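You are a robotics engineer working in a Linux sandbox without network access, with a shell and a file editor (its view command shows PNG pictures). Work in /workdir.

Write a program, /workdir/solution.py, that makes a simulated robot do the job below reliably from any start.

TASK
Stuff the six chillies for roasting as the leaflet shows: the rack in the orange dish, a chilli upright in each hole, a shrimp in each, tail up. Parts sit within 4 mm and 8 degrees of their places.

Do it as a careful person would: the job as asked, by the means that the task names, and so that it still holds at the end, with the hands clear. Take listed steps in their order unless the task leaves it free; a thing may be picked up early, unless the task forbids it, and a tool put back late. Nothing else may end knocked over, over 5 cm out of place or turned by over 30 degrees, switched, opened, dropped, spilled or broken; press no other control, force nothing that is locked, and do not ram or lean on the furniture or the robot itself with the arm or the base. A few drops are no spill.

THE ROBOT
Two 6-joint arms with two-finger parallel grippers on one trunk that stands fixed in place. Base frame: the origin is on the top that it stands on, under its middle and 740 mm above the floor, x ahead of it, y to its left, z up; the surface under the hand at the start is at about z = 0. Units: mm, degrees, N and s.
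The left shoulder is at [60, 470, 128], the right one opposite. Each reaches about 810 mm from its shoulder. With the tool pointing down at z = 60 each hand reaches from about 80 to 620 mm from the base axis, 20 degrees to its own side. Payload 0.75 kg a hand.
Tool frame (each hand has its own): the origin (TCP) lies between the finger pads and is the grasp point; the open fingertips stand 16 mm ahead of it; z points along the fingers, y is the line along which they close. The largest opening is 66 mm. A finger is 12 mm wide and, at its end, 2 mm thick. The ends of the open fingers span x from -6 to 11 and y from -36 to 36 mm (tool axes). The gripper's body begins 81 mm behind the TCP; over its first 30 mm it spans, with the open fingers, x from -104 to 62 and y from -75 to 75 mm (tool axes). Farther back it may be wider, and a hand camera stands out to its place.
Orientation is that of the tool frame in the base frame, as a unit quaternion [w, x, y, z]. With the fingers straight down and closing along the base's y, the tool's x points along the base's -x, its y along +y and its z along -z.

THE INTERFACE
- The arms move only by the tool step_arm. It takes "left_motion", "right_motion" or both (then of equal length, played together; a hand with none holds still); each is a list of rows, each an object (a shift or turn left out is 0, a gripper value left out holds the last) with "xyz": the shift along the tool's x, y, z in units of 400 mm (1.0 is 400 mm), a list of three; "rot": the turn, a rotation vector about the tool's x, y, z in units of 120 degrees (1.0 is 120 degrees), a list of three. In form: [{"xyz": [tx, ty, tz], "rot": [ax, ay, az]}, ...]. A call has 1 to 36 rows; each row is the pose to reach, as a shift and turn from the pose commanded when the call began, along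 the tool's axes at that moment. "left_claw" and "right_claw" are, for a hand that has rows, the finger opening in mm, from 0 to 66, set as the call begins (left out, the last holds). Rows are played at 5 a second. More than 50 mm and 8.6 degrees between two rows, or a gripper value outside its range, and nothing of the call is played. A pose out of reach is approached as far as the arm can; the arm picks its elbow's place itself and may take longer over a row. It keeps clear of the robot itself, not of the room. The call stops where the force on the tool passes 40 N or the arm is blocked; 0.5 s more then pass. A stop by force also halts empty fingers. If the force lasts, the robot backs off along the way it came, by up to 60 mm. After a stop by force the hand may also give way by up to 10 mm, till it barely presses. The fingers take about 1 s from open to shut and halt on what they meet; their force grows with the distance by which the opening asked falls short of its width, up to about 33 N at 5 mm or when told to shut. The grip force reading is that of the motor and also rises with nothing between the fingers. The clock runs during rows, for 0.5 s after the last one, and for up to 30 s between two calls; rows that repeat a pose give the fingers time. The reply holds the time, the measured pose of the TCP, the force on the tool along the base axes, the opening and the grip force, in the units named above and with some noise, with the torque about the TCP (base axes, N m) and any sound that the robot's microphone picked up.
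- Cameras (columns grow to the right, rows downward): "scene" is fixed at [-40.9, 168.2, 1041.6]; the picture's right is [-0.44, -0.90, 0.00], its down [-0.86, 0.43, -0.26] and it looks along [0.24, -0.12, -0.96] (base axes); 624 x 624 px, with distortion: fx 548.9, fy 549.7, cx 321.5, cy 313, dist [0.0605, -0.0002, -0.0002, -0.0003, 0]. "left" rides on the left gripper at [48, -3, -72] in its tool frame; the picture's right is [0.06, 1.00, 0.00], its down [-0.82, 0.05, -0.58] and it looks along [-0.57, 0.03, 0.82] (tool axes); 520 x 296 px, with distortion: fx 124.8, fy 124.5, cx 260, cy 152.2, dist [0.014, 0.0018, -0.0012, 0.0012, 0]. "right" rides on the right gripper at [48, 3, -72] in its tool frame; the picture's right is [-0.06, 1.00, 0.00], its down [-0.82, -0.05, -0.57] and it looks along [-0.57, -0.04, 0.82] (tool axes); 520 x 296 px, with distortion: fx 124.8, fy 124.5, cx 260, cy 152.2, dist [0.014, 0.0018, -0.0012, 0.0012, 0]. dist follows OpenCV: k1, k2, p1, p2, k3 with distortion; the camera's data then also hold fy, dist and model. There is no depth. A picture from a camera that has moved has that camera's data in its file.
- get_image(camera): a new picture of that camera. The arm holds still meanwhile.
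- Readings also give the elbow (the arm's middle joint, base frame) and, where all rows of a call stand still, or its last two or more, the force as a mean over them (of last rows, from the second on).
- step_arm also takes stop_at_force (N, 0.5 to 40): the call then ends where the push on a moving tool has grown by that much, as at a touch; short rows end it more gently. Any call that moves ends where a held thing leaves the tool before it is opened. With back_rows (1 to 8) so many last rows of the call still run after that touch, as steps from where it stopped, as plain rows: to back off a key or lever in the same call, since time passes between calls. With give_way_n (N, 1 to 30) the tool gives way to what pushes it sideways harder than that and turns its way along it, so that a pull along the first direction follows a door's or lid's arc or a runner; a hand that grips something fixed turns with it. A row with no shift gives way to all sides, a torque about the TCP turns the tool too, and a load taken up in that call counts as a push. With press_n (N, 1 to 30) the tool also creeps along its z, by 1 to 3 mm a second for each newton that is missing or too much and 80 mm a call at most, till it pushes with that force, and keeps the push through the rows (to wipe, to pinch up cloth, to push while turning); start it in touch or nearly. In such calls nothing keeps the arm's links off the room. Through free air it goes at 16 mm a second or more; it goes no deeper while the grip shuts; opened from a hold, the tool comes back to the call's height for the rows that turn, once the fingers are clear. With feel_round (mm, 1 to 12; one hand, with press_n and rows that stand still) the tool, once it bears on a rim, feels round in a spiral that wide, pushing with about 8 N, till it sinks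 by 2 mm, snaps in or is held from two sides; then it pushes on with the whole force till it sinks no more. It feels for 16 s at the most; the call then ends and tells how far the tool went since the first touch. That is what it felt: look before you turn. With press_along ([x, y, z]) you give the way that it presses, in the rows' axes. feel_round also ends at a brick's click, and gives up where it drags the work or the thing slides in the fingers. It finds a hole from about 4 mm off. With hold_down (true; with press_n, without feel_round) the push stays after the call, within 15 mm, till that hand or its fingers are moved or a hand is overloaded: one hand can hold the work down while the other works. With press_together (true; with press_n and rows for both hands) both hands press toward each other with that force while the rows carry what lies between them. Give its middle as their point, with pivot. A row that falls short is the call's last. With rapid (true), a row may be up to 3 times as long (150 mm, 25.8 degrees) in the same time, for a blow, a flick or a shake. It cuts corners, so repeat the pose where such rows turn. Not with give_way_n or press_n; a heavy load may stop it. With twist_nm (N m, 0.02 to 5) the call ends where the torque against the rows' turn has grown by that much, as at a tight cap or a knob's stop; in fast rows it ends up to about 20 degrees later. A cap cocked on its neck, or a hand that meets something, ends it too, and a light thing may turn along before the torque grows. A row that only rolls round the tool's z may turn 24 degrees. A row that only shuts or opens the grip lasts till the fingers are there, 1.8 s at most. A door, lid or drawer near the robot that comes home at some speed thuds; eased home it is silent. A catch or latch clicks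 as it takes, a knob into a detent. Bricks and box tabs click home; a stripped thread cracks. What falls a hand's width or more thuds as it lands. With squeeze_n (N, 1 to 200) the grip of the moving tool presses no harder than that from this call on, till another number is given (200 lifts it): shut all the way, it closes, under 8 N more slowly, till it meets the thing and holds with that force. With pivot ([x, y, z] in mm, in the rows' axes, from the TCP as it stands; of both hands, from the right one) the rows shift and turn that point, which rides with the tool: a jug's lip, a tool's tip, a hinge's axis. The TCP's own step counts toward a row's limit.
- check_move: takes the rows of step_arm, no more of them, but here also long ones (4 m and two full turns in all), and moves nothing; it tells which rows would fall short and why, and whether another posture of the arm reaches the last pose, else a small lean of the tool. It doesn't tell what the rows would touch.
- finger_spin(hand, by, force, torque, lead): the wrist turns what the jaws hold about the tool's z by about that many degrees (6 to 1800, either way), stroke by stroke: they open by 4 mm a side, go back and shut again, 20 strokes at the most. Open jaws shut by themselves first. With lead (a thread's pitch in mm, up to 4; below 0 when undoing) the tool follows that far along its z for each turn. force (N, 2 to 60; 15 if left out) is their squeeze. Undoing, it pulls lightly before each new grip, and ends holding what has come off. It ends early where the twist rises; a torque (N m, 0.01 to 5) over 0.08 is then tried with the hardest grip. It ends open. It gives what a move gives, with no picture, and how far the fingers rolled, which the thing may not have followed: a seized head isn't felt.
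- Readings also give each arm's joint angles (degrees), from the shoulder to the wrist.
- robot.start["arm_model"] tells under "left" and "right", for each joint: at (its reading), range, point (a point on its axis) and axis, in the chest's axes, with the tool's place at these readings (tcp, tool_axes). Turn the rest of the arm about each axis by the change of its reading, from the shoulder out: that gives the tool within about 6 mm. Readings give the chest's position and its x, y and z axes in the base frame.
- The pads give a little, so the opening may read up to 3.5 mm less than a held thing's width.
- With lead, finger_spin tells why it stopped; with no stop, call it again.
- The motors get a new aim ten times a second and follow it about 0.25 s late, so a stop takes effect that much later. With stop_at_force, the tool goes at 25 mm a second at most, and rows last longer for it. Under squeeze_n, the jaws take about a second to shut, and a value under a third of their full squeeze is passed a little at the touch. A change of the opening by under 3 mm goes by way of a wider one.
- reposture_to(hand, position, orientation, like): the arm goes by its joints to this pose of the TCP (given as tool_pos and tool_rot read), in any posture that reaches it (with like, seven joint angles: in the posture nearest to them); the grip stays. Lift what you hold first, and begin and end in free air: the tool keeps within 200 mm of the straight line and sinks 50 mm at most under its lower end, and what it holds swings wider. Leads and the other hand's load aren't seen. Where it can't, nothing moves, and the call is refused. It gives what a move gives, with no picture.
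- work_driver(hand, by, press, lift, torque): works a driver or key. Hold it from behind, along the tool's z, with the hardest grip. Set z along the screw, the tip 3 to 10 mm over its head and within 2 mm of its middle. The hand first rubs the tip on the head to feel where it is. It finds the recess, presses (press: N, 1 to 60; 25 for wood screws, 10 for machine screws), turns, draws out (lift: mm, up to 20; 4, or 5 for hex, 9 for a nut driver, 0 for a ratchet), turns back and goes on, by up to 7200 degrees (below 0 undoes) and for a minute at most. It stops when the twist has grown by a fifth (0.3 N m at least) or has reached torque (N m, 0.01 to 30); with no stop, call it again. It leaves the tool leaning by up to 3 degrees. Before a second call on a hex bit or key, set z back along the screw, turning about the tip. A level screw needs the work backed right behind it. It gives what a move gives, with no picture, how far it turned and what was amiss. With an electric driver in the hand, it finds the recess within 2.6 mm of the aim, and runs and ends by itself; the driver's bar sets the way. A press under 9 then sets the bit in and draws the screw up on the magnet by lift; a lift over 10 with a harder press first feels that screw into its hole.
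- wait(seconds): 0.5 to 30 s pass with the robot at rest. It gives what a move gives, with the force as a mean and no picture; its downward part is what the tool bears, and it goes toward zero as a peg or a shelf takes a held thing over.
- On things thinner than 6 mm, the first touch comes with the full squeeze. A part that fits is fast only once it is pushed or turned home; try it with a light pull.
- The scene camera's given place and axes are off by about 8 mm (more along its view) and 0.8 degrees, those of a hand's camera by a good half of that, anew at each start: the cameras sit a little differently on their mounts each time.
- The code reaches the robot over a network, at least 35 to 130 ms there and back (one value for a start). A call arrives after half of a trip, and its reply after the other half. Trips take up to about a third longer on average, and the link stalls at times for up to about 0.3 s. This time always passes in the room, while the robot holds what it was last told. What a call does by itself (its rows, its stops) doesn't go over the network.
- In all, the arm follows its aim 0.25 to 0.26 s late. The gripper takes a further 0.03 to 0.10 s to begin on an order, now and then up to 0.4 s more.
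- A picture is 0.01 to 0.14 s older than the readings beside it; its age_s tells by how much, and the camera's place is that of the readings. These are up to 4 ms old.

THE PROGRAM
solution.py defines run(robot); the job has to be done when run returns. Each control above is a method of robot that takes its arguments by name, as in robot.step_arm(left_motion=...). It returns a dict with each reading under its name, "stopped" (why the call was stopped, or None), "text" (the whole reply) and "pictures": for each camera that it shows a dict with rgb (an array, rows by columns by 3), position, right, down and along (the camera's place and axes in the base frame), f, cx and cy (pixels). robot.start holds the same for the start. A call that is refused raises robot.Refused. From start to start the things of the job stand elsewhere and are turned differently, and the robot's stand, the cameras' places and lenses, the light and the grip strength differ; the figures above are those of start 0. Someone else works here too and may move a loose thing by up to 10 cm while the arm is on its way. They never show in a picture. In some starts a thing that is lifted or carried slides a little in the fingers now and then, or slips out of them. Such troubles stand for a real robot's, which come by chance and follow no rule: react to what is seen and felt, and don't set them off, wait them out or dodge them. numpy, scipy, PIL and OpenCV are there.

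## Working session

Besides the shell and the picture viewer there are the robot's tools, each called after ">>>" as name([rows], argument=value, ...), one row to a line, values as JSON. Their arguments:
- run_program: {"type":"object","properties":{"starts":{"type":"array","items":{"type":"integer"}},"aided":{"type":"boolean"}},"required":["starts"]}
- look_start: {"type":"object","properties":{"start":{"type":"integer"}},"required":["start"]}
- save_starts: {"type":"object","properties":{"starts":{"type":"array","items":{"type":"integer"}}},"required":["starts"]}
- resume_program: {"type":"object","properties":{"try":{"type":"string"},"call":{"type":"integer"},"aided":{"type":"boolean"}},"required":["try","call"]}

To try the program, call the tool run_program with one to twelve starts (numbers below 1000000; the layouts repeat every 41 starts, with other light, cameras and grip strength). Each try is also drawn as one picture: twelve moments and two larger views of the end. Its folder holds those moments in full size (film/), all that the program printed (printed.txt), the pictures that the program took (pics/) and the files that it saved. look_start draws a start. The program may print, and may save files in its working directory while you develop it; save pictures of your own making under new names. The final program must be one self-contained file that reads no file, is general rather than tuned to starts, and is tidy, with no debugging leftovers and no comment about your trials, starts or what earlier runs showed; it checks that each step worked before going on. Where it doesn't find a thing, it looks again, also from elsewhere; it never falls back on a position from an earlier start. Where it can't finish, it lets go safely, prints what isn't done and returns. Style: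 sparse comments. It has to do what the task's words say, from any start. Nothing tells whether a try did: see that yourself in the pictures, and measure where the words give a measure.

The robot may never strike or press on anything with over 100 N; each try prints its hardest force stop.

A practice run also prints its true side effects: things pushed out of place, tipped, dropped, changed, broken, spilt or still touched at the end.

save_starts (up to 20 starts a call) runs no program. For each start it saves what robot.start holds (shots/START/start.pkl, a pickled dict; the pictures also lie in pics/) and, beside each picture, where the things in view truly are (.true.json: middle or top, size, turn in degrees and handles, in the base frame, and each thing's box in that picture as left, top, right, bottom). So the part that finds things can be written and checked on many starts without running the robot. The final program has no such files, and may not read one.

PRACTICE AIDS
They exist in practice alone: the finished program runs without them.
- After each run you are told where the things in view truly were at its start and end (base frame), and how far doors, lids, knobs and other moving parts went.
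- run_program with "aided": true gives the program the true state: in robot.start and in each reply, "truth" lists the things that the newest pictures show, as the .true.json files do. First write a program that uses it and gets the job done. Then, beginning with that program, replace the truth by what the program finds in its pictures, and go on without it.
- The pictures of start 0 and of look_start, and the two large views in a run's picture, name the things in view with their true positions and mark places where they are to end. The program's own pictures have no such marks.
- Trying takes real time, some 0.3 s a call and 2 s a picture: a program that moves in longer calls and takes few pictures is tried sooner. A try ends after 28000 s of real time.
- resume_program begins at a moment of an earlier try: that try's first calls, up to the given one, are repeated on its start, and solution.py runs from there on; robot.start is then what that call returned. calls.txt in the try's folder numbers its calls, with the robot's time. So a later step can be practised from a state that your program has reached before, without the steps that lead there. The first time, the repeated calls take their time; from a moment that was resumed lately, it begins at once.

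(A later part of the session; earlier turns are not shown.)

```bash
cd /workdir; ls runs | tail -8; wc -l src/*.py; cat src/job.py
```

```text
034_start34
034_start35
035_start36
035_start37
035_start39
035_start41
035_start42
035_start43
   193 src/arm.py
   310 src/bench.py
   128 src/food.py
   802 src/job.py
   154 src/kin.py
   140 src/plan.py
    79 src/room.py
   169 src/shapes.py
   241 src/vision.py
   247 src/world.py
  2463 total


# --------------------------------------------------------------------- job

HOVER = 48.0
# A shrimp's tail topples it unless its chilli leans inward a little; the rack stops that lean at CAP.
LEAN, CAP = 5.0, 6.3
TIPPED, ASTRIDE, WEDGE_LEVEL = 4.35, 22.0, 63.0
LEVER = (WEDGE_LEVEL - WAIST) / (LENGTH - WAIST)
Plan = namedtuple("Plan", "score arm part grip how")
Stop = namedtuple("Stop", "score hole spin drop")


def about(point, turn):
    return pose(None, point) @ pose(rot(turn)) @ pose(None, -np.asarray(point, float))


def rocking(mouth):
    """A seated chilli rocks about its waist; its mouth tells how far."""
    return np.degrees(np.cross(UP, [*mouth, 0]) / (LENGTH - WAIST))


def across(leg):
    """The other leg of a right triangle on the chilli's radius at the fingertips."""
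    return np.sqrt(max(16.7 ** 2 - leg ** 2, 0))


CORNER = pad(0) + [5.1, 0, 0]  # the fingertips' edge on the camera's side


def likelier(narrow, wide):
    return wide if wide.quality > narrow.quality + 0.08 else narrow


def best(plans, what):
    plan = max(plans, key=lambda plan: plan.score, default=None)
    if plan is None or plan.score == -np.inf:
        raise Setback("no way to " + what)
    return plan


class Job(Bench):
    def __init__(self, robot):
        super().__init__(robot)
        self.kept, self.unchecked, self.prodded = set(), set(), []
        self.drift = pose()

    def holder(self):
        return next((arm for arm in self.arms if arm.held is not None), None)

    def is_open(self, food, hole):
        return self.standing(food, hole) is None and (food is CHILLI or self.standing(CHILLI, hole) is not None)

    def room_for(self, *parts):
        return self.room(None, [*parts, *self.arms, *(arm.held for arm in self.arms)])

    def close_on(self, arm, part, grip, hold, refresh):
        """Come down on a part, looking on the way, and grip it. `grip` is the tool's pose in its frame."""
        self.make_way(arm)
        self.open_wide(arm)
        entry = backed(grip, 14) if hold.aside else grip
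        self.travel(arm, arm.solve(raised(part.T @ entry, HOVER), 1.0))
        refresh(self.look(arm))
        arm.grip(hold.opening, rows=2)
        self.reach(arm, raised(part.T @ entry, 0 if hold.aside else 20), within=2.0, point=pad(hold.depth))
        miss = self.reach(arm, part.T @ grip, 7, 1.2, pad(hold.depth))
        if np.linalg.norm(miss) > 4.5:
            raise Setback(f"the fingers didn't get round the {part.kind.name}")
        if not hold.width[0] < arm.grip(0, hold.squeeze, rows=7) < hold.width[1]:
            arm.grip(hold.opening)
            raise Setback(f"the fingers missed the {part.kind.name}")
        off_centre = (inv(arm.T) @ part.T @ grip @ [*pad(hold.depth), 1])[1]
        part.put(shifted(part.T, -off_centre * arm.T[:3, 1]), lambda: arm.T)
        arm.held, arm.load, part.hole, part.hold = part, part.kind.mass, None, hold

    def see_rack(self, view):
        if "rack" not in view.shown:
            self.doubted.add("rack")
            raise Setback("the rack isn't where it was")

    def measure_held(self, *views):
        """See how the part sits in the fingers; False while in doubt. One picture alone isn't believed on a long slide."""
        part = views[0].arm.held
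        sights, pivot = [(view.from_hand(), Room().hides) for view in views], pose(None, pad(part.hold.depth))
        narrow, wide = (fit(part.kind, part.local, pivot, spread, sights, filled=False) for spread in ([2, 3, 2, 1.2, 0.6, 1.2], [2, 14, 2, 6, 0.6, 6]))
        found = likelier(narrow, wide)
        if found.quality < 0.85 - 0.11 * len(views) or len(views) == 1 and found is wide and gap(narrow.T, wide.T)[0] > 3:
            return False
        part.local = found.T
        return True

    def study_held(self, arm, poses):
        """Look at the held part from these poses of the tool, till it is plain how it sits."""
        views = []
        for T in poses:
            if T is not None:
                q = arm.solve(T, 1.0)
                if q is None:
                    continue
                self.travel(arm, q)
            views.append(self.look(arm))
            if self.measure_held(*views):
                return True
        return False

    def let_go(self, arm, carrier):
        part = arm.held
        part.put(part.T, self.carrier(carrier))
        arm.held, arm.load = None, 0.0
        arm.grip(part.hold.release)
        return part

    def withdraw(self, arm, back=35.0):
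        for mm, up in ((back, 30), (back, 10), (0, 45), (back / 2, 10), (0, 20)):
            T = backed(arm.T, mm)
            first, second = arm.line(T), arm.line(raised(T, up), start=T)
            if first and second:
                return self.check(arm, arm.follow(first + second))

    # The rack

    def rack_ends(self, rack, dish):
        return min((dish @ pose(rot([0, 0, turn])) for turn in (0, 180)), key=lambda T: gap(rack, T)[1])

    def plan_rack(self):
        rack, dish = self.world.spot("rack"), raised(self.world.spot("dish"), FLOOR)
        goal, room = self.rack_ends(rack, dish), self.room_for("rack", "dish")
        stops = [rack, raised(rack, HOVER), raised(blend(rack, goal, 0.5), HOVER), raised(goal, HOVER), goal]
        plans = []
        for arm, (lean, grip) in product(self.arms, top_grips(RACK.top)):
            score = ease(arm, room, [T @ grip for T in stops], 48, 100) - abs(lean) / 2
            if score > -np.inf:
                spare = SHOULDER_NM - arm.chain.weight(arm.solve(rack @ grip), RACK.mass)[1]
                plans.append(Plan(score + 30 * min(spare - 0.6, 0), arm, None, grip, None))
        return best(plans, "carry the rack")

    def lift_rack(self):
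        self.confirm(self.nearer_arm(self.world.spot("rack")[:3, 3]), *{"rack", "dish"} & (self.world.known | {"rack"}))
        plan = self.plan_rack()
        arm, rack = plan.arm, Part(RACK, self.carrier("rack"), self.world.spot("rack"))
        self.close_on(arm, rack, plan.grip, RACK.top, self.see_rack)
        self.parts.append(rack)
        self.world.known.discard("rack")
        self.seated = self.fallen = False
        self.reach(arm, raised(arm.T, HOVER), free=False)
        return arm

    def over(self, arm, T, height):
        """The tool's pose with the held rack this high over T."""
        return raised(self.rack_ends(arm.held.T, T), height) @ inv(arm.held.local)

    def bring_rack(self, arm):
        """Hold the rack over the dish. It hides the dish from its own hand, so the other hand looks."""
        other = self.other(arm)
        self.measure_held(self.look(arm))
        for _ in range(4):
            if "dish" not in self.world.known - self.doubted:
                before = self.world.spot("dish")
                self.hold_aside(arm, before[:3, 3])
                self.locate("dish")
                unmoved = gap(before, self.world.spot("dish"))[0] < 5
            else:
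                unmoved = False
            dish = self.world.spot("dish")
            self.make_way(arm)
            self.travel(arm, arm.solve(self.over(arm, dish, FLOOR + HOVER), 1.0))
            room, away = self.free_space(other), bearing(dish[:3, 3] - other.chain.shoulder)
            around = (gaze(other, room, self.balls(other), dish[:3, 3], distance, away + turn + 180, away + turn, slant, 15)
                      for distance, turn, slant in product((230, 290), (-45, -20, 0, 20, 45), (40, 55)))
            if unmoved or self.peer(other, "dish", around, 3):
                return self.make_way(arm)
            self.doubted.add("dish")
        raise Setback("the dish doesn't stay in its place")

    def hold_aside(self, arm, spot):
        self.make_way(arm)
        room, balls, plans = self.free_space(arm), self.balls(arm), []
        for way, far in product(range(0, 360, 30), (130, 180)):
            q = arm.solve(pose(arm.T[:3, :3], spot * [1, 1, 0] + far * heading(way) + (DECK + HOVER + 15) * UP))
            if q is not None and clearance(arm, room, q, balls) > 15:
                seen = np.linalg.norm(arm.tool(q)[:3, 3] - self.other(arm).chain.shoulder)
                plans.append(Plan(far / 10 + seen / 30 - strain(q), arm, None, None, q))
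        self.travel(arm, best(plans, "hold the rack aside").how)

    def lower_rack(self, arm):
        """Set the rack into the dish. An end that catches on the rim tilts it, and the aim is shifted away from that end."""
        rack, aim = arm.held, np.zeros(3)

        def tool(height):
            return self.over(arm, shifted(self.world.spot("dish"), aim), FLOOR + height)

        for _ in range(4):
            if not self.study_held(arm, [None, tool(HOVER + 20), tool(HOVER + 40)]):
                raise Setback("the rack isn't seen in the fingers")
            self.reach(arm, tool(32), 15, 1.0, free=False)
            self.reach(arm, tool(9), 5, free=False)
            self.study_held(arm, [None, None])
            slope = rack.T[:3, 2] * [1, 1, 0]
            if np.linalg.norm(slope) < 0.05 and rack.T[2, 3] < FLOOR + 16:
                break
            aim += 20 * slope
            self.reach(arm, raised(arm.T, 30), free=False)
        else:
            raise Setback("the rack doesn't go into the dish")
        self.reach(arm, tool(2.5), 3, 0.9, free=False)
        self.parts.remove(self.let_go(arm, "dish"))
        outward = np.sign(rack.T[0, 1])
        self.world.put_into("rack", "dish", flat_pose(*rack.T[:2, 3], bearing(outward * rack.T[:3, 0]), FLOOR))
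        self.world.loosen("rack", 2.5, 1.5)
        self.world.known.discard("dish")
        self.seated = True
        self.withdraw(arm, 30)

    def rack_misfit(self):
        """How far the rack is from the dish's middle, judged by the handles from both ends."""
        self.confirm(self.nearer_arm(self.world.spot("rack")[:3, 3]), "rack")
        views = []
        for turn in (0, 35, -35):
            for end in (1, -1):
                target = apply(self.world.spot("rack"), [end * 70, 0, DECK])
                arm, toward = self.nearer_arm(apply(self.world.spot("rack"), [end * 400, 0, 0])), bearing(-end * self.world.spot("rack")[:3, 0]) + turn
                view = self.glance(arm, target, 170, toward + 180, toward, 25, 18)
                if view is not None and "rack" in view.shown:
                    views.append(view)
            if not views:
                self.doubted.add("rack")
                raise Setback("the rack isn't seen")
            dish = raised(self.world.spot("rack"), -FLOOR)
            found = self.measure(Handle, dish, dish, [0.01, 0.01, 2, 3, 3, 0.01], views, ["dish", *self.arms])
            if found.quality > 0.45 and found.count > 20:
                self.world.put_into("dish", "rack", found.T)
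                self.world.known.discard("dish")
                self.drift = inv(found.T) @ dish
                return np.linalg.norm(apply(self.drift, HOLES) - HOLES, axis=1).max()
        self.drift = pose()
        return np.inf

    def nudge_rack(self):
        """Slide the rack to the dish's middle by the tab at the end that is farther off."""
        home = inv(self.drift)
        end = max((pose(None, [x, 0, 0]) for x in (92, -92)), key=lambda end: gap(end, home @ end)[0])
        tab = Part(TAB, self.carrier("rack"), self.world.spot("rack") @ end)
        arm, _ = self.regrip(tab, [(0, None, [])])
        self.parts.append(tab)
        self.unchecked.update(part.hole for part in self.parts if part.kind is SHRIMP and part.hole is not None)
        goal = self.world.spot("rack") @ home
        self.reach(arm, goal @ end @ inv(tab.local), 1.5, 0.6, pad(TAB.top.depth), free=False)
        self.world.put_into("rack", "rack", goal)
        self.drop_tab(arm)

    def drop_tab(self, arm):
        self.parts.remove(self.let_go(arm, "rack"))
        self.world.loosen("rack", 1.5, 1.0)
        self.withdraw(arm)

    def seat_rack(self, allowed):
        """See that the rack sits within so many mm of the dish's middle."""
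        for turn in range(7):
            misfit = self.rack_misfit() if self.seated else np.inf
            if misfit < allowed + 0.15 * turn:
                return
            if misfit < 7:
                self.nudge_rack()
            elif all(part.hole is None for part in self.parts):
                arm = self.holder() or self.lift_rack()
                self.bring_rack(arm)
                self.lower_rack(arm)
            else:
                break
        raise Setback("the rack isn't seen to sit in the middle of the dish")

    # Planning for chillies and shrimps

    def seat(self, hole):
        return self.world.spot("rack") @ CHILLI.seat(hole)

    def berth(self, food, hole, spin=0.0):
        """Where a part is to be let down to."""
        if food is CHILLI:
            return self.seat(hole) @ about([0, 0, WAIST], [0, -LEAN, 0]) @ pose(rot([0, 0, spin]))
        return self.standing(CHILLI, hole).T @ pose(rot([0, 0, spin]), [0, 0, food.level])

    def nest(self, hole, spin=0.0):
        """A shrimp's pose in a chilli that leans as it should."""
        return self.berth(CHILLI, hole, spin) @ pose(None, [0, 0, SHRIMP.level])

    def tipping(self, hole, point):
        """The pose of a lifted shrimp that passes through this point of the mouth's plane."""
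        head = np.array([-0.5, 0, SHRIMP.level + 5])
        return self.seat(hole) @ pose(rot(np.degrees(np.cross(UP, unit([*point, LENGTH] - head)))), head)

    def perch(self, hole):
        """A shrimp's pose just over its tipped chilli's floor, with the head a little outward."""
        return self.seat(hole) @ pose(rot([0, -4.5, 0]), [2.2, 0, SHRIMP.level + 1.2])

    def wedge(self, hole, lean, x, y=0.0):
        """The tool's pose with the fingers astride the tail, and their tips against a chilli whose mouth lies at x, y."""
        axes = tool_axes(180, lean)
        return self.seat(hole) @ pose(axes, [LEVER * x + across(ASTRIDE / 2), LEVER * y, WEDGE_LEVEL] - axes @ CORNER)

    def stops(self, arm, room, food, hole, grip, hold, drops):
        """The turns about the upright with which a part can be let into a hole; a shrimp's right turn is much preferred."""
        for spin in range(0, 360, 10) if hold is not food.top else [0]:
            T, cost = self.berth(food, hole, spin), 0
            if food is SHRIMP and spin:
                cost = 25 if room.gaps(placed(T @ pose(rot([0, 10, 0])), food.balls[-4:])).min() > 3 else np.inf
            above = ease(arm, room, [raised(T, HOVER) @ grip], hold.release) - cost
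            for drop in drops if above > -np.inf else []:
                P = raised(T, drop) @ grip
                yield Stop(above + ease(arm, room, [P, backed(P, 35)], hold.release) - drop + drops[0], hole, spin, drop)
< truncated lines 331-540 >
...  break
            left = mouth[0] + np.sqrt(max((TIPPED + 0.3) ** 2 - mouth[1] ** 2, 9))
            step = min(0.85 * left, 1.5) + max(touch() - mouth[0] - 0.8, 0)
            arm.grip(max(2 * across(across(arm.opening / 2) + LEVER * step), 12), 8, rows=1)
        arm.grip(32, rows=1)
        self.withdraw(arm, 15)

    def tip_chilli(self, arm, hole):
        """Push a chilli's mouth inward with the back of its lifted shrimp."""
        local = arm.held.local
        self.reach(arm, raised(self.nest(hole), 5) @ inv(local), 3, 1.5, local[:3, 3])
        self.reach(arm, self.tipping(hole, [-7.6, 0]) @ inv(local), 2, free=False)
        for _ in range(3):
            mouth = self.sight_mouth(arm, hole)
            if mouth is None or mouth[0] < -3.3:
                return
            shift = [max(0.5 * (-4.4 - mouth[0]), -1.2), np.clip(-0.4 * mouth[1], -0.8, 0.8)]
            self.check(arm, arm.creep(self.seat(hole)[:3, :2] @ shift, apply(local, [0, 0, 33])))

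    def nestle(self, hole):
        """Turn a shrimp's tail outward, tip its chilli inward, and stand the shrimp on its head."""
        part = self.standing(SHRIMP, hole)
        arm, (poses, spin) = self.regrip(part, list(self.turns(part)))
        grip, head = inv(part.local), part.local[:3, 3]
        self.reach(arm, poses[0] @ grip, 6, 1.5, head)
        path = [arm.solve(T @ grip, 1.0) for T in poses[1:]]
        if any(q is None for q in path):
            raise Setback(f"the {arm.side} arm doesn't reach")
        self.check(arm, arm.follow(path))
        if not spin:
            self.tip_chilli(arm, hole)
        T = raised(self.nest(hole, spin), 1.5) if spin else self.perch(hole)
        self.reach(arm, T @ pose(None, [-0.7, 0, 2.5]) @ grip, 3, 1.0, head)
        self.reach(arm, T @ grip, 2, 1.0, head, free=False)
        self.release(arm, hole, spin)
        if not spin:
            self.prod(hole, -0.8)

    def lift_out(self, part, hole):
        T = self.berth(SHRIMP, hole)
        arm, _ = self.regrip(part, [(0, None, [raised(T, HOVER), T])])
        self.reach(arm, raised(arm.T, HOVER))

    # Checking

    def measure_standing(self, part, views):
        level, spread = (WAIST, [3, 3, 0.01, 1, 1, 1.2]) if part.kind is CHILLI else (20, [3.5, 4, 6, 1.5, 1.5, 2])
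        chilli, pivot = self.standing(CHILLI, part.hole), pose(None, [0, 0, level])
        room = self.room(views[0].arm, [part, chilli])

        def hides(eye, pts):
            return room.hides(eye, pts) | (part is not chilli and walled_in(*(apply(inv(chilli.T), p) for p in (eye, pts))))

        guesses, fits = [(part.T, 1), (part.T, 2.5)], []
        if part.kind is SHRIMP:
            upright = raised(self.berth(SHRIMP, part.hole, self.spin(part)), 1.5)
            guesses += [(upright @ pose(rot(11 * heading(way))), 1.3) for way in range(0, 360, 45)]
            guesses += [(upright @ pose(rot([0, 0, spin]) @ rot([0, 7, 0])), 2) for spin in range(30, 360, 30)]
        for T, wide in guesses:
            for search, scale in ((True, wide), (False, 1.5), (False, 1.5)):
                found = fit(part.kind, T, T @ pivot, scale * np.array(spread), [(view, hides) for view in views], search)
                T = found.T
            fits.append(found)
            if max(found.quality for found in fits) > (0.78 if len(fits) < 10 else 0.7):
                break
        return max(fits, key=lambda found: found.quality)

    def update_standing(self, part, views):
        """Take a standing part's pose from these pictures if they bear it out; gives by what margin they do."""
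        found = self.measure_standing(part, views)
        if found.quality > part.kind.standing_bar:
            part.put(found.T)
            mouth = apply(inv(self.seat(part.hole)) @ part.T, [0, 0, LENGTH])
            if part.kind is CHILLI and mouth[2] < LENGTH + 2:
                self.lean_chilli(part.hole, mouth[:2])
        return found.quality - part.kind.standing_bar

    def spin(self, part):
        return bearing((inv(self.berth(SHRIMP, part.hole)) @ part.T)[:3, 0])

    def contents(self, hole):
        return [part for part in (self.standing(CHILLI, hole), self.standing(SHRIMP, hole)) if part is not None]

    def views_of(self, wishes):
        """Pictures of the rack, each of a hole from a side and at a slant."""
        arm = next((arm for arm in self.arms if arm not in self.parked), self.nearer_arm(self.world.spot("rack")[:3, 3]))
        self.confirm(arm, "rack")
        for hole, turn, slant in wishes:
            target = apply(self.world.spot("rack"), HOLES[hole] + [0, 0, 30])
            toward = bearing(target - arm.chain.shoulder) + turn
            view = self.glance(arm, target, 140, toward + 180, toward, slant, 13)
            if view is not None and "rack" in view.shown:
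                yield view

    def inspect(self, hole):
        """Measure what stands in a hole, from two sides or more."""
        parts, views, margins = self.contents(hole), [], []
        for view in self.views_of((hole, turn, slant) for turn, slant in ((-50, 40), (50, 40), (0, 10), (-90, 25), (90, 25))):
            views.append(view)
            if len(views) > 2 or len(views) == 2 and angle(*(view.C[:3, 3] - raised(self.seat(hole), LENGTH)[:3, 3] for view in views)) > 25:
                margins = [self.update_standing(part, views) for part in parts]
                if min(margins, default=1) > (0.11 if len(views) == 2 else 0):
                    break
        if parts and not margins:
            self.doubted.add("rack")
            raise Setback("the rack isn't seen")
        self.unchecked.discard(hole)
        if parts and margins[-1] <= 0:
            self.parts.remove(parts[-1])
            raise Setback(f"the {parts[-1].kind.name} doesn't stand in its place")

    def audit(self):
        """Measure what stands in all holes; one that stays in doubt gets pictures of its own."""
        views = list(self.views_of(((0, -50, 40), (5, -50, 40), (2, 50, 40), (3, 50, 40))))
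        self.unchecked = {hole for hole in range(6)
                          if len(views) < 3 or min((self.update_standing(part, views) for part in self.contents(hole)), default=1) < 0.06}
        while self.unchecked:
            self.inspect(min(self.unchecked))

    def recall(self, food):
        """A part that lies nowhere may stand in the rack after all."""
        for hole in range(6):
            if self.count(food) < 6 and self.is_open(food, hole):
                self.parts.append(Part(food, pose, pose()))
                self.place(self.parts[-1], hole)
                with suppress(Setback):
                    self.inspect(hole)

    def posture(self, part, move=pose()):
        """A standing part's turn (sideways, outward, round the upright) and the shift of its middle, against its place."""
        local = inv(part.kind.seat(part.hole)) @ move @ part.local
        return rotvec(local[:3, :3]), part.kind.centre(local) - part.kind.middle

    def is_crooked(self, part, slack=0.0, move=pose()):
        (sideways, outward, spin), shift = self.posture(part, move)
        if part.kind is CHILLI:
            return shift[2] > (1.5 if self.standing(SHRIMP, part.hole) is None else 3.2)
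        off = max(np.linalg.norm(shift), np.linalg.norm(self.posture(part, self.drift @ move)[1]) - 0.5)
        return np.linalg.norm([sideways, max(outward, -CAP), spin]) > 7.4 + slack or off > 3.4 + slack

    def pull(self, hole):
        """The lever in mm with which a shrimp draws its chilli outward; the longer it is, the sooner the chilli gives way."""
        chilli, shrimp = self.contents(hole)
        return 7.8 + self.posture(chilli)[0][1] + self.posture(shrimp)[1][0]

    def is_fallen(self, hole):
        """Whether a shrimp rests against its chilli's rim."""
        chilli, shrimp = self.contents(hole)
        return np.linalg.norm(apply(inv(chilli.local) @ shrimp.local, [0, 0, 38])[:2]) > 3.8

    def prod_will_do(self, hole, slack):
        chilli, shrimp = self.contents(hole)
        capped = CHILLI.seat(hole) @ about([0, 0, WAIST], rocking([-TIPPED, 0]))
        return not self.is_crooked(shrimp, slack, capped @ inv(chilli.local))

    # The order of the work

    def fill(self, food, hole):
        """Get a part to stand in a hole, a shrimp with its tail outward."""
        for _ in range(16):
            part = self.standing(food, hole)
            stray = next((part for part in self.parts if part.kind is SHRIMP and part.hole is not None and part not in self.kept), None)
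            if self.holder() is not None:
                self.deliver(self.holder(), hole)
            elif self.unchecked:
                self.inspect(min(self.unchecked))
            elif food is SHRIMP and self.standing(CHILLI, hole) is None:
                return
            elif part is None:
                self.lift_out(stray, hole) if food is SHRIMP and stray else self.fetch(food, hole)
            elif food is CHILLI and self.is_crooked(part) and self.standing(SHRIMP, hole) is None:
                self.straighten(hole)
            elif food is SHRIMP and abs(self.spin(part)) > 12:
                self.nestle(hole)
            else:
                return self.kept.add(part)
        raise Setback(f"the {food.name} doesn't get into its place")

    def set_right(self, slack, fallen_allowed):
        """Act on what the last audit found. A shrimp that rests against the rim is straight only for a minute
        or two after its chilli was tipped, so few are left that way, and their chillies are tipped last."""
        for food, hole in product((CHILLI, SHRIMP), range(6)):
            if self.is_open(food, hole) or food is CHILLI and len(self.contents(hole)) == 1:
                self.persist(self.fill, food, hole, tries=2)
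        # The rows take turns, so that their pushes on the rack cancel.
        holes = [hole for hole in (0, 5, 2, 3, 1, 4) if len(self.contents(hole)) == 2 and hole not in self.unchecked]
        crooked = [hole for hole in holes if self.is_crooked(self.standing(SHRIMP, hole), slack)]
        needy = sorted((hole for hole in holes if hole in crooked or self.pull(hole) > 2.5), key=self.pull, reverse=True)
        tipped = [hole for hole in needy if self.prod_will_do(hole, slack + 0.2) and not (hole in crooked and hole in self.prodded)]
        last = [hole for hole in tipped if self.is_fallen(hole)]
        anew = [hole for hole in holes if hole in needy and hole not in tipped and (hole in crooked or self.pull(hole) > 4)]
        anew += last[fallen_allowed:]
        for hole in holes:
            if hole in tipped and hole not in last:
                self.persist(self.prod, hole, tries=1)
        for hole in anew[:3]:
            self.persist(self.nestle, hole, tries=1)
            if self.holder() is not None:
                self.persist(self.fill, SHRIMP, hole, tries=2)
        centred = self.persist(self.seat_rack, 2.2 + slack, tries=2)
        self.prodded = [hole for hole in holes if hole in last and hole not in self.unchecked and len(anew) <= 1]
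        for hole in self.prodded:
            self.persist(self.prod, hole, tries=1)
        return centred

    def faults(self, slack):
        for food, hole in product((CHILLI, SHRIMP), range(6)):
            part = self.standing(food, hole)
            if part is None or self.is_crooked(part, slack):
                yield f"the {food.name} of hole {hole + 1} is " + ("missing" if part is None else "crooked")
            elif food is SHRIMP and len(self.contents(hole)) == 2 and self.pull(hole) > 4.5 + slack:
                yield f"the shrimp of hole {hole + 1} isn't steady"

    def recover(self):
        for arm in self.arms:
            with suppress(Setback, self.robot.Refused):
                if arm.held is not None and arm.held.kind is TAB:
                    self.drop_tab(arm)
                if clearance(arm, self.room(arm, [arm.held]), arm.q, self.balls(arm)) < 12 or arm.held is None and arm.T[2, 3] < 100:
                    self.withdraw(arm, 0 if arm.held else 35)

    def set_down(self, arm):
        """Be rid of a held part: on its board if that can be done, else just over what lies under it."""
        part = arm.held
        if isinstance(part.kind, Food):
            with suppress(Setback):
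                return self.lay_down(arm, next((hole for hole in range(6) if self.standing(CHILLI, hole)), 0) if part.kind is SHRIMP else 0)
        if arm.held is part:
            room, balls = self.room(arm, [part]), self.balls(arm)
            drop = next(mm for mm in range(0, 900, 2) if room.gaps(placed(raised(arm.T, -mm), balls)).min() < 2)
            with suppress(Setback):
                self.reach(arm, raised(arm.T, -drop), 5, free=False)
            if arm.held is part:
                self.lose(arm)
            self.withdraw(arm)

    def persist(self, step, *details, tries=5):
        for _ in range(tries):
            try:
                step(*details)
                return True
            except (Setback, self.robot.Refused) as why:
                print(f"Setback: {why}.")
                self.recover()
        if self.holder() is not None:
            with suppress(Setback, self.robot.Refused):
                self.set_down(self.holder())
        return False

    def order(self, food):
        """The far row first; in each row, first the hole farthest from where the parts lie."""
        holes, board = apply(self.world.spot("rack"), HOLES), self.world.spot(food.board)[:3, 3]
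        return sorted(range(6), key=lambda hole: (hole // 3, -np.linalg.norm(holes[hole] - board)))

    def work(self):
        """Do the job; returns what isn't done."""
        if not self.persist(self.survey, tries=2):
            return ["the things weren't all found, so nothing was begun"]
        for food in (CHILLI, SHRIMP):
            self.persist(self.search, food)
        if not self.persist(self.seat_rack, 2.5):
            return ["the rack isn't in the dish, and no chilli or shrimp is in place"]
        for hole in self.order(CHILLI):
            self.persist(self.fill, CHILLI, hole)
        self.persist(self.seat_rack, 1.4, tries=2)
        for hole in self.order(SHRIMP):
            self.persist(self.fill, SHRIMP, hole)
        centred = self.persist(self.seat_rack, 1.3, tries=2)
        for turn in range(41):
            slack = min(0.03 * turn, 0.3)
            checked = self.persist(self.audit, tries=3)
            left = list(self.faults(slack)) + ["the rack isn't seen to be centred"] * (not centred) + ["the holes aren't all checked"] * (not checked)
            if not left or turn == 40:
                return left
            centred = self.set_right(slack, 2 + (turn > 5))


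def run(robot):
    job = Job(robot)
    left = job.work()
    for arm in job.arms:
        job.persist(job.park, arm, tries=2)
    print("Not done: " + "; ".join(left) + "." if left else "All six chillies are stuffed.")
```

```bash
cd /workdir; grep -E '^#(aud|est|stroke|prodded|rel|tip)|tip a chilli|steady' runs/035_start36/trace.txt | cut -c1-220 | head -120
```

```text
(no output)
```

```bash
cd /workdir; ls runs/035_start36; wc runs/035_start36/*.txt; head -c 1500 runs/035_start36/trace.txt; echo; cat dev/hooks.py
```

```text
calls.txt
film
film.png
log.pkl
marks.pkl
pics
printed.txt
snaps.pkl
solution.py
trace.txt
  1400   5600  30846 runs/035_start36/calls.txt
    11     32    421 runs/035_start36/printed.txt
  2051  24641 154552 runs/035_start36/trace.txt
  3462  30273 185819 total
   0     0s survey
   1     2s  travel left [ -0. -23. 114.  -0.  88.  -0.] 0.0s
   2     4s  travel right [ 35.  -8.  85.   0. 102.  35.] 0.0s
   3     4s  look right [ 316.  -288.7  297.1]  0.0s
   3     4s  admit shrimp board [ 194.2 -177.9  -82.1] 0.4s
   3     4s  admit rack [440.2 115.5 -83.5] 0.3s
   4     8s  travel right [57. 11. 74.  7. 84. 57.] 0.0s
   5     8s  look right [287.3 -78.6 240.8] ra[-0.2 -2.5 -0.5] sh[-2.1 -1.5 -0.2]  0.1s
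   5     8s  admit dish [270.9 128.4  82.4] 0.2s
   6    11s  travel right [ 61.  35.  40. -17.  93.  58.] 0.0s
   7    11s  look right [377.2 -21.8 226.3] ra[ 0.1 -2.5 -0.3]  0.0s
   8    15s  travel right [ 37. -16. 107.  13.  79. 126.] 0.1s
   9    15s  look right [ 280.4 -252.9  234.2] sh[ 0.2 -2.  -0.5]  0.0s
  10    22s  travel right [ 71. -23. 120. -18.  76. -16.] 0.0s
  11    22s  look right [ 206.9 -242.3  206.2] di[ 3.4 -0.1 -0.7] ra[ 2.7 -2.7 -0.3] sh[ 0.8 -0.8 -0.3]  0.0s
  12    25s  travel right [ 60.  -2. 106.   1.  45.  17.] 0.0s
  13    25s  look right [284.1 -85.8 180.4] di[ 4.1 -0.5 -0.8] ra[ 3.2 -3.1 -0.3] sh[ 0.9 -1.3 -0.4]  0.0s
  14    29s  travel right [ -5. -18. 125.  27.  76.  30.] 0.0s
  15    29s  look right [ 310.1 -408.1  163.8] ra[ 2.9 -3.  -0.3] sh[ 0.7 -1.2 -0.4]  0.0s
  16    34s  travel right [ 68.   5. 104. -18.  52. 137.] 0.1s
  17    34s  look right [267.9 -82.5 144.1] ra[ 2.9 -3.1 -0.4] sh[ 0.4 -1.4 -0.4]  0.0s
  18    38s  travel right [ -0. -23. 115.   1.  87.  -0.] 0.0s
  19    41s  travel le

# ---- dev hooks
import pickle, time, traceback
np.set_printoptions(precision=1, suppress=True, linewidth=220)
LIMIT=1400; LOG=[]; TR=[]; STATE={'truth':None,'t':0,'depth':0}
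TN={'dish':'roasting dish','rack':'chilli rack','chilli board':'chilli board','shrimp board':'shrimp board'}
def note(*a):
    TR.append(f"{len(LOG)-1:4d} {STATE['t']:5.0f}s "+' '*STATE['depth']+' '.join(str(x) for x in a))
def strip(d):
    d=dict(d)
    if d.get('pictures'): d['pictures']={k:{a:b for a,b in p.items() if a!='rgb'} for k,p in d['pictures'].items()}
    return d
class Rec:
    def __init__(s,r): s.r=r; s.start=r.start; s.Refused=r.Refused; LOG.append(('start',None,strip(r.start)))
    def __getattr__(s,n):
        def f(**k):
            if len(LOG)>LIMIT: raise RuntimeError('call limit')
            try: d=getattr(s.r,n)(**k)
            except s.Refused as e:
                LOG.append((n,k,{'refused':str(e)})); note('REFUSED',n,e); raise
            LOG.append((n,k,strip(d))); STATE['t']=d.get('t',STATE['t'])
            if n=='get_image': STATE['truth']=d.get('truth')
            if d.get('stopped'): note('STOPPED',d['stopped'])
            for line in d['text'].split('\n'):
                if any(w in line for w in('sound','heard','thud','short','click')) and n!='check_move': note('TEXT',line[:200])
            return d
        return f
def show(x):
    if isinstance(x,Arm): return x.side
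    if isinstance(x,Part): return f'<{x.kind.name} {x.hole} {(x.kind.centre(x.T) if isinstance(x.kind,Food) else x.T[:3,3])}>'
    if isinstance(x,(Food,Rack)): return x.name
    if isinstance(x,Plan): return f'Plan({x.score:.0f},{show(x.arm)},{show(x.part)}'+(',wall' if getattr(x.how,'aside',0) else '')+')'
    if isinstance(x,Fit): return f'Fit(n{x.count},q{x.quality:.2f})'
    if isinstance(x,(bool,int,str,type(None),np.bool_)): return str(x)
    if isinstance(x,float): return f'{x:.2f}'
    if isinstance(x,np.ndarray): return str(x) if x.ndim==1 else f'@{x[:3,3]}'
    return '_'
def traced(cls,name,before=True,after=None):
    if not hasattr(cls,name): return
    f=getattr(cls,name)
    def g(self,*a,**k):
        if before: note(name,*[show(x) for x in a])
        STATE['depth']+=1; t0=time.process_time()
        try: r=f(self,*a,**k)
        except Setback as e:
            note('SETBACK in',name,e); raise
        finally: STATE['depth']-=1
        if after: after(self,r,time.process_time()-t0,*a)
        return r
    setattr(cls,name,g)
def true_centre(part): return apply(part.T,(0,0,36) if part.kind is CHILLI else (18,0,32))
def versus(part):
    if part.kind is RACK: ts=[t for t in STATE['truth'] or [] if t['name']==TN['rack']]; c=apply(part.T,[0,0,35])
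    else: ts=[t for t in STATE['truth'] or [] if part.kind.name in t['name'] and t['name'][0] in 'hw']; c=true_centre(part)
    if not ts: return f'{c}'
    t=min(ts,key=lambda t:np.linalg.norm(c-t['centre']))
    return f"{c} err {c-t['centre']} tilt {angle(part.T[:3,2],UP):.1f}/{t['tilt']} yaw {bearing(part.T[:3,0]):.0f}/{t['yaw']}"
SNAPS={}
def carrier_name(J,p):
    c=p.carrier
    for a in J.arms:
        if a.held is p: return a.side
    return c.args[0] if isinstance(c,partial) else None
def hold_index(p): return None if p.hold is None else -1 if p.hold is p.kind.top else p.kind.sides.index(p.hold)
def state_of(J):
    W=J.world
    return dict(x=W.x.copy(),P=W.P.copy(),stance=dict(W.stance),fallen=J.fallen,known=set(W.known),leaflet=J.leaflet.copy(),charted=J.charted,seated=J.seated,doubted=set(J.doubted),
        arms=[(a.q.copy(),a.opening,a in J.parked,a.command.copy(),a.way.copy(),a.lag.gain.copy(),a.lag.cov.copy(),a.load) for a in J.arms],
        parts=[('tab' if p.kind is TAB else p.kind.name,p.hole,p.local.copy(),carrier_name(J,p),hold_index(p)) for p in J.parts],truth=STATE['truth'],
        done=[(p.kind.name,p.hole) for p in J.kept if p in J.parts],drift=J.drift.copy(),unchecked=set(J.unchecked))
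def load_state(J,s):
    W=J.world; W.keep(s['x'].copy(),s['P'].astype(float)); W.stance=dict(s['stance']) if 'stance' in s else {n:pose(None,[0,0,h]) for n,h in s['height'].items()}; J.fallen=s.get('fallen',False); W.known=set(s['known'])
    J.leaflet,J.charted,J.seated,J.doubted,J.unchecked=s['leaflet'],s['charted'],s['seated'],set(s['doubted']),set(s['unchecked'])
    K={'tab':TAB,'rack':RACK,'chilli':CHILLI,'shrimp':SHRIMP}; J.drift=s.get('drift',pose())
    for a,(q,o,p,c,w,g,cov,load) in zip(J.arms,s['arms']):
        a.q,a.opening,a.command,a.way,a.lag.gain,a.lag.cov,a.load=q,o,c,w,g.copy(),cov.copy(),load
        if p: J.parked.add(a)
    for kn,hole,local,car,hi in s['parts']:
        arm=next((a for a in J.arms if a.side==car),None)
        p=Part(K[kn],(lambda a=arm:a.T) if arm else J.carrier(car),pose()); p.local=local; p.hole=hole; J.parts.append(p)
        p.hold=None if hi is None else p.kind.top if hi==-1 else p.kind.sides[hi]
        if arm: arm.held=p
        if (kn,hole) in s['done']: J.kept.add(p)
    J.truth=s['truth']
def snap(J,view):
    s=state_of(J); s['P']=s['P'].astype('f4'); s['view']=(view.arm.side,view.q.copy(),view.C.copy(),set(view.shown)); SNAPS[len(LOG)-1]=s
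MARKS={}
def after_look(J,view,dt,arm):
    snap(J,view)
    o=[]
    for n in sorted(view.shown):
        t=[t for t in STATE['truth'] or [] if t['name']==TN[n]]; x=J.world.x[SPOTS[n]]
        o.append(n[:2]+(str(np.r_[x[:2]-t[0]['centre'][:2],wrap(x[2]-t[0]['yaw'],180)]) if t else ''))
    note('look',arm.side,arm.T[:3,3],*o,'DOUBT' if J.doubted else '',*J.doubted,f'{dt:.1f}s')

def truth_of(J,hole,T=None):
    T=T or STATE['truth']
    if not T: return ''
    r=[t for t in T if t['name']=='chilli rack']
    if r: STATE['rack']=r[0]
    rack=STATE['rack']; a=np.radians(rack['yaw']); X=np.array([np.cos(a),np.sin(a)]); X*=np.sign(-X[1]); Y=np.array([-X[1],X[0]])
    s=1 if hole<3 else -1; H=np.array(rack['centre'][:2])+HOLES[hole][0]*X+HOLES[hole][1]*Y; o=''
    for t in T:
        c=np.array(t['centre'])
        if t['name'][0]=='h' and np.linalg.norm(c[:2]-H)<12: o+=f" C t{t['tilt']} z{c[2]:.0f}"
    for t in T:
        c=np.array(t['centre']); w=np.radians(t['yaw'])
        if t['name'][0]=='w' and np.linalg.norm(c[:2]-20*np.array([np.cos(w),np.sin(w)])-H)<20:
            spin=(t['yaw']-np.degrees(np.arctan2(*(s*Y)[::-1]))+180)%360-180
            o+=f" | S t{t['tilt']} spin{spin:.0f} out{(c[:2]-H)@Y*s-18:.1f} sd{(c[:2]-H)@X:.1f} z{c[2]:.0f}"
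    return o

def brief(s):
    import re
    m=re.search(r'C t(\d+) z(\d+) \| S t(\d+) spin(\S+) out(\S+) sd(\S+) z(\d+)',s)
    if not m: return s
    c,_,t,sp,o,sd,z=map(float,m.groups())
    return f"{c:.0f}/{t:.0f}/{sp:.0f} {o:.1f},{sd:.0f},{z-70:.0f}"+' X'*bool(np.hypot(t,sp)>8 or np.linalg.norm([o,sd,z-70])>4)
def est(J,hole):
    c,s=J.standing(CHILLI,hole),J.standing(SHRIMP,hole)
    if c is None: return 'empty'
    o=f"C{J.posture(c)[0][:2]}"
    if s: R=inv(c.T)@s.T; o+=f" S{J.posture(s)[0]} c{J.posture(s)[1]} r{rotvec(R[:3,:3])[1]:.1f} h{R[:3,3]-[0,0,33.9]}"
    return o
def rk():
    T=STATE['truth'] or []; r,d=[next((t for t in T if t['name']==n),None) for n in('chilli rack','roasting dish')]
    return f"R{r['centre'][0]-d['centre'][0]:.0f},{r['centre'][1]-d['centre'][1]:.0f},{(r['yaw']-d['yaw']+90)%180-90:.0f}" if r and d else 'R?'
def hook():
    def marked(name):
        f=getattr(Job,name)
        def g(J,*a):
            MARKS[len(LOG)-1]=state_of(J); return f(J,*a)
        setattr(Job,name,g)
    for n in 'fetch inspect nestle straighten seat_rack'.split(): marked(n)
    for n in 'survey locate search lift_rack bring_rack lower_rack seat_rack fetch lay_down deliver stand inspect regrip straighten nudge_rack nestle release lift_out fill recover close_on withdraw lose set_down set_right audit peer confirm'.split(): traced(Job,n)
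    traced(Job,'look',False,after_look)
    traced(Job,'admit',False,lambda J,r,dt,v,n: r and note('admit',n,J.world.x[SPOTS[n]],f'{dt:.1f}s'))
    for n in 'plan_rack plan_fetch plan_regrip plan_rest'.split(): traced(Job,n,False,lambda J,r,dt,*a,n=n:note(n,show(r),f'{dt:.1f}s'))
    0 and traced(Job,'is_crooked',False,lambda J,r,dt,p,*a:p.kind is SHRIMP and note('crooked',p.hole,p.kind.name,r,*J.posture(p)))
    traced(Job,'best_stop',False,lambda J,r,dt,*a: J.holder() and note('best_stop',r))
    global fit
    real_fit=fit
    def fit(outline,guess,*a,**k):
        r=real_fit(outline,guess,*a,**k); STATE.setdefault('fits',[]).append(f'n{r.count},q{r.quality:.2f},{gap(r.T,guess)[0]:.0f}mm,{gap(r.T,guess)[1]:.0f}d'); return r
    def fits(): return ' '.join(STATE.pop('fits',[]))
    traced(Job,'measure_held',False,lambda J,r,dt,*v: note('held',r,versus(v[0].arm.held),fits()))
    traced(Job,'review',False,lambda J,r,dt,v,food,*a: note('review',food.name,J.count(food),*([versus(a[0])] if a and a[0] is not None else []),fits(),f'{dt:.1f}s'))
    def mis(J,r,dt):
        T=STATE['truth'] or []; a,b=[next((t['centre'][:2] for t in T if t['name']==TN[n]),[np.nan]*2) for n in('rack','dish')]
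        note('misfit',show(float(r)),J.world.x[SPOTS['rack']]-J.world.x[SPOTS['dish']],'true',np.subtract(a,b),fits()); note('#misfit',show(float(r)),rk())
    traced(Job,'rack_misfit',False,mis)
    def insp(J,r,dt,hole):
        note('fits',fits()); note('#insp',hole,rk(),truth_of(J,hole),'||',est(J,hole))
        for food in(CHILLI,SHRIMP):
            p=J.standing(food,hole)
            if p: note('stands',food.name,versus(p),'posture',*J.posture(p))
    traced(Job,'inspect',False,insp)
    def now(J,hole): return brief(truth_of(J,hole,LOG[-1][2].get('truth')))
    def mouth(J,r,dt,arm,hole):
        R=inv(J.seat(hole))@arm.T; c=apply(R,CORNER)
        if arm.held is None: note('#stroke',hole,rk(),now(J,hole),'||',r,'corner',c,'w',arm.opening,'touch %.1f'%((c[0]-across(arm.opening/2))/LEVER))
        else: note('#tip',hole,rk(),now(J,hole),'||',r)
    traced(Job,'sight_mouth',False,mouth)
    traced(Job,'prod',True,lambda J,r,dt,hole,*a: note('#prodded',hole,rk(),now(J,hole)))
    traced(Job,'release',False,lambda J,r,dt,arm,hole,*a: note('#rel',hole,rk(),now(J,hole)))
    def aud(J,r,dt):
        note('#aud ',rk(),' | '.join(f'{now(J,h):19s}' for h in range(6)),f'{dt:.0f}s')
        def e(h):
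            if len(J.contents(h))<2: return '-'
            c,s=J.contents(h); (sw,ow,sp),sh=J.posture(s)
            return f"{-J.posture(c)[0][1]:.0f}/{ow:.0f}/{sp:.0f} {sh[0]:.1f},{sh[1]*(-1 if h<3 else 1):.0f},{sh[2]:.0f} p{J.pull(h):.0f}".replace('-0 ','0 ')+'*'*bool(J.is_crooked(s))
        note('#est ',' '*len(rk()),' | '.join(f'{e(h):19s}' for h in range(6)))
    traced(Job,'audit',False,aud)
    traced(Job,'reach',False,lambda J,r,dt,arm,T,*a: note('reach',T[:3,3],'miss',r,'F',np.array(arm.reply[arm.side+'_force']),'o',arm.opening))
    traced(Job,'travel',False,lambda J,r,dt,arm,q: note('travel',arm.side,q.round(),f'{dt:.1f}s'))
    traced(Arm,'grip',False,lambda A,r,dt,*a: note('grip',*a,'->',r))
hook()
real_run=run
def run(robot):
    try: real_run(Rec(robot))
    except Exception: print(traceback.format_exc()[-400:]); note(traceback.format_exc())
    finally:
        pickle.dump(LOG,open('log.pkl','wb')); pickle.dump(SNAPS,open('snaps.pkl','wb')); pickle.dump(MARKS,open('marks.pkl','wb')); open('trace.txt','w').write('\n'.join(TR)+'\n')
        print('calls',len(LOG),'t',STATE['t'])
```

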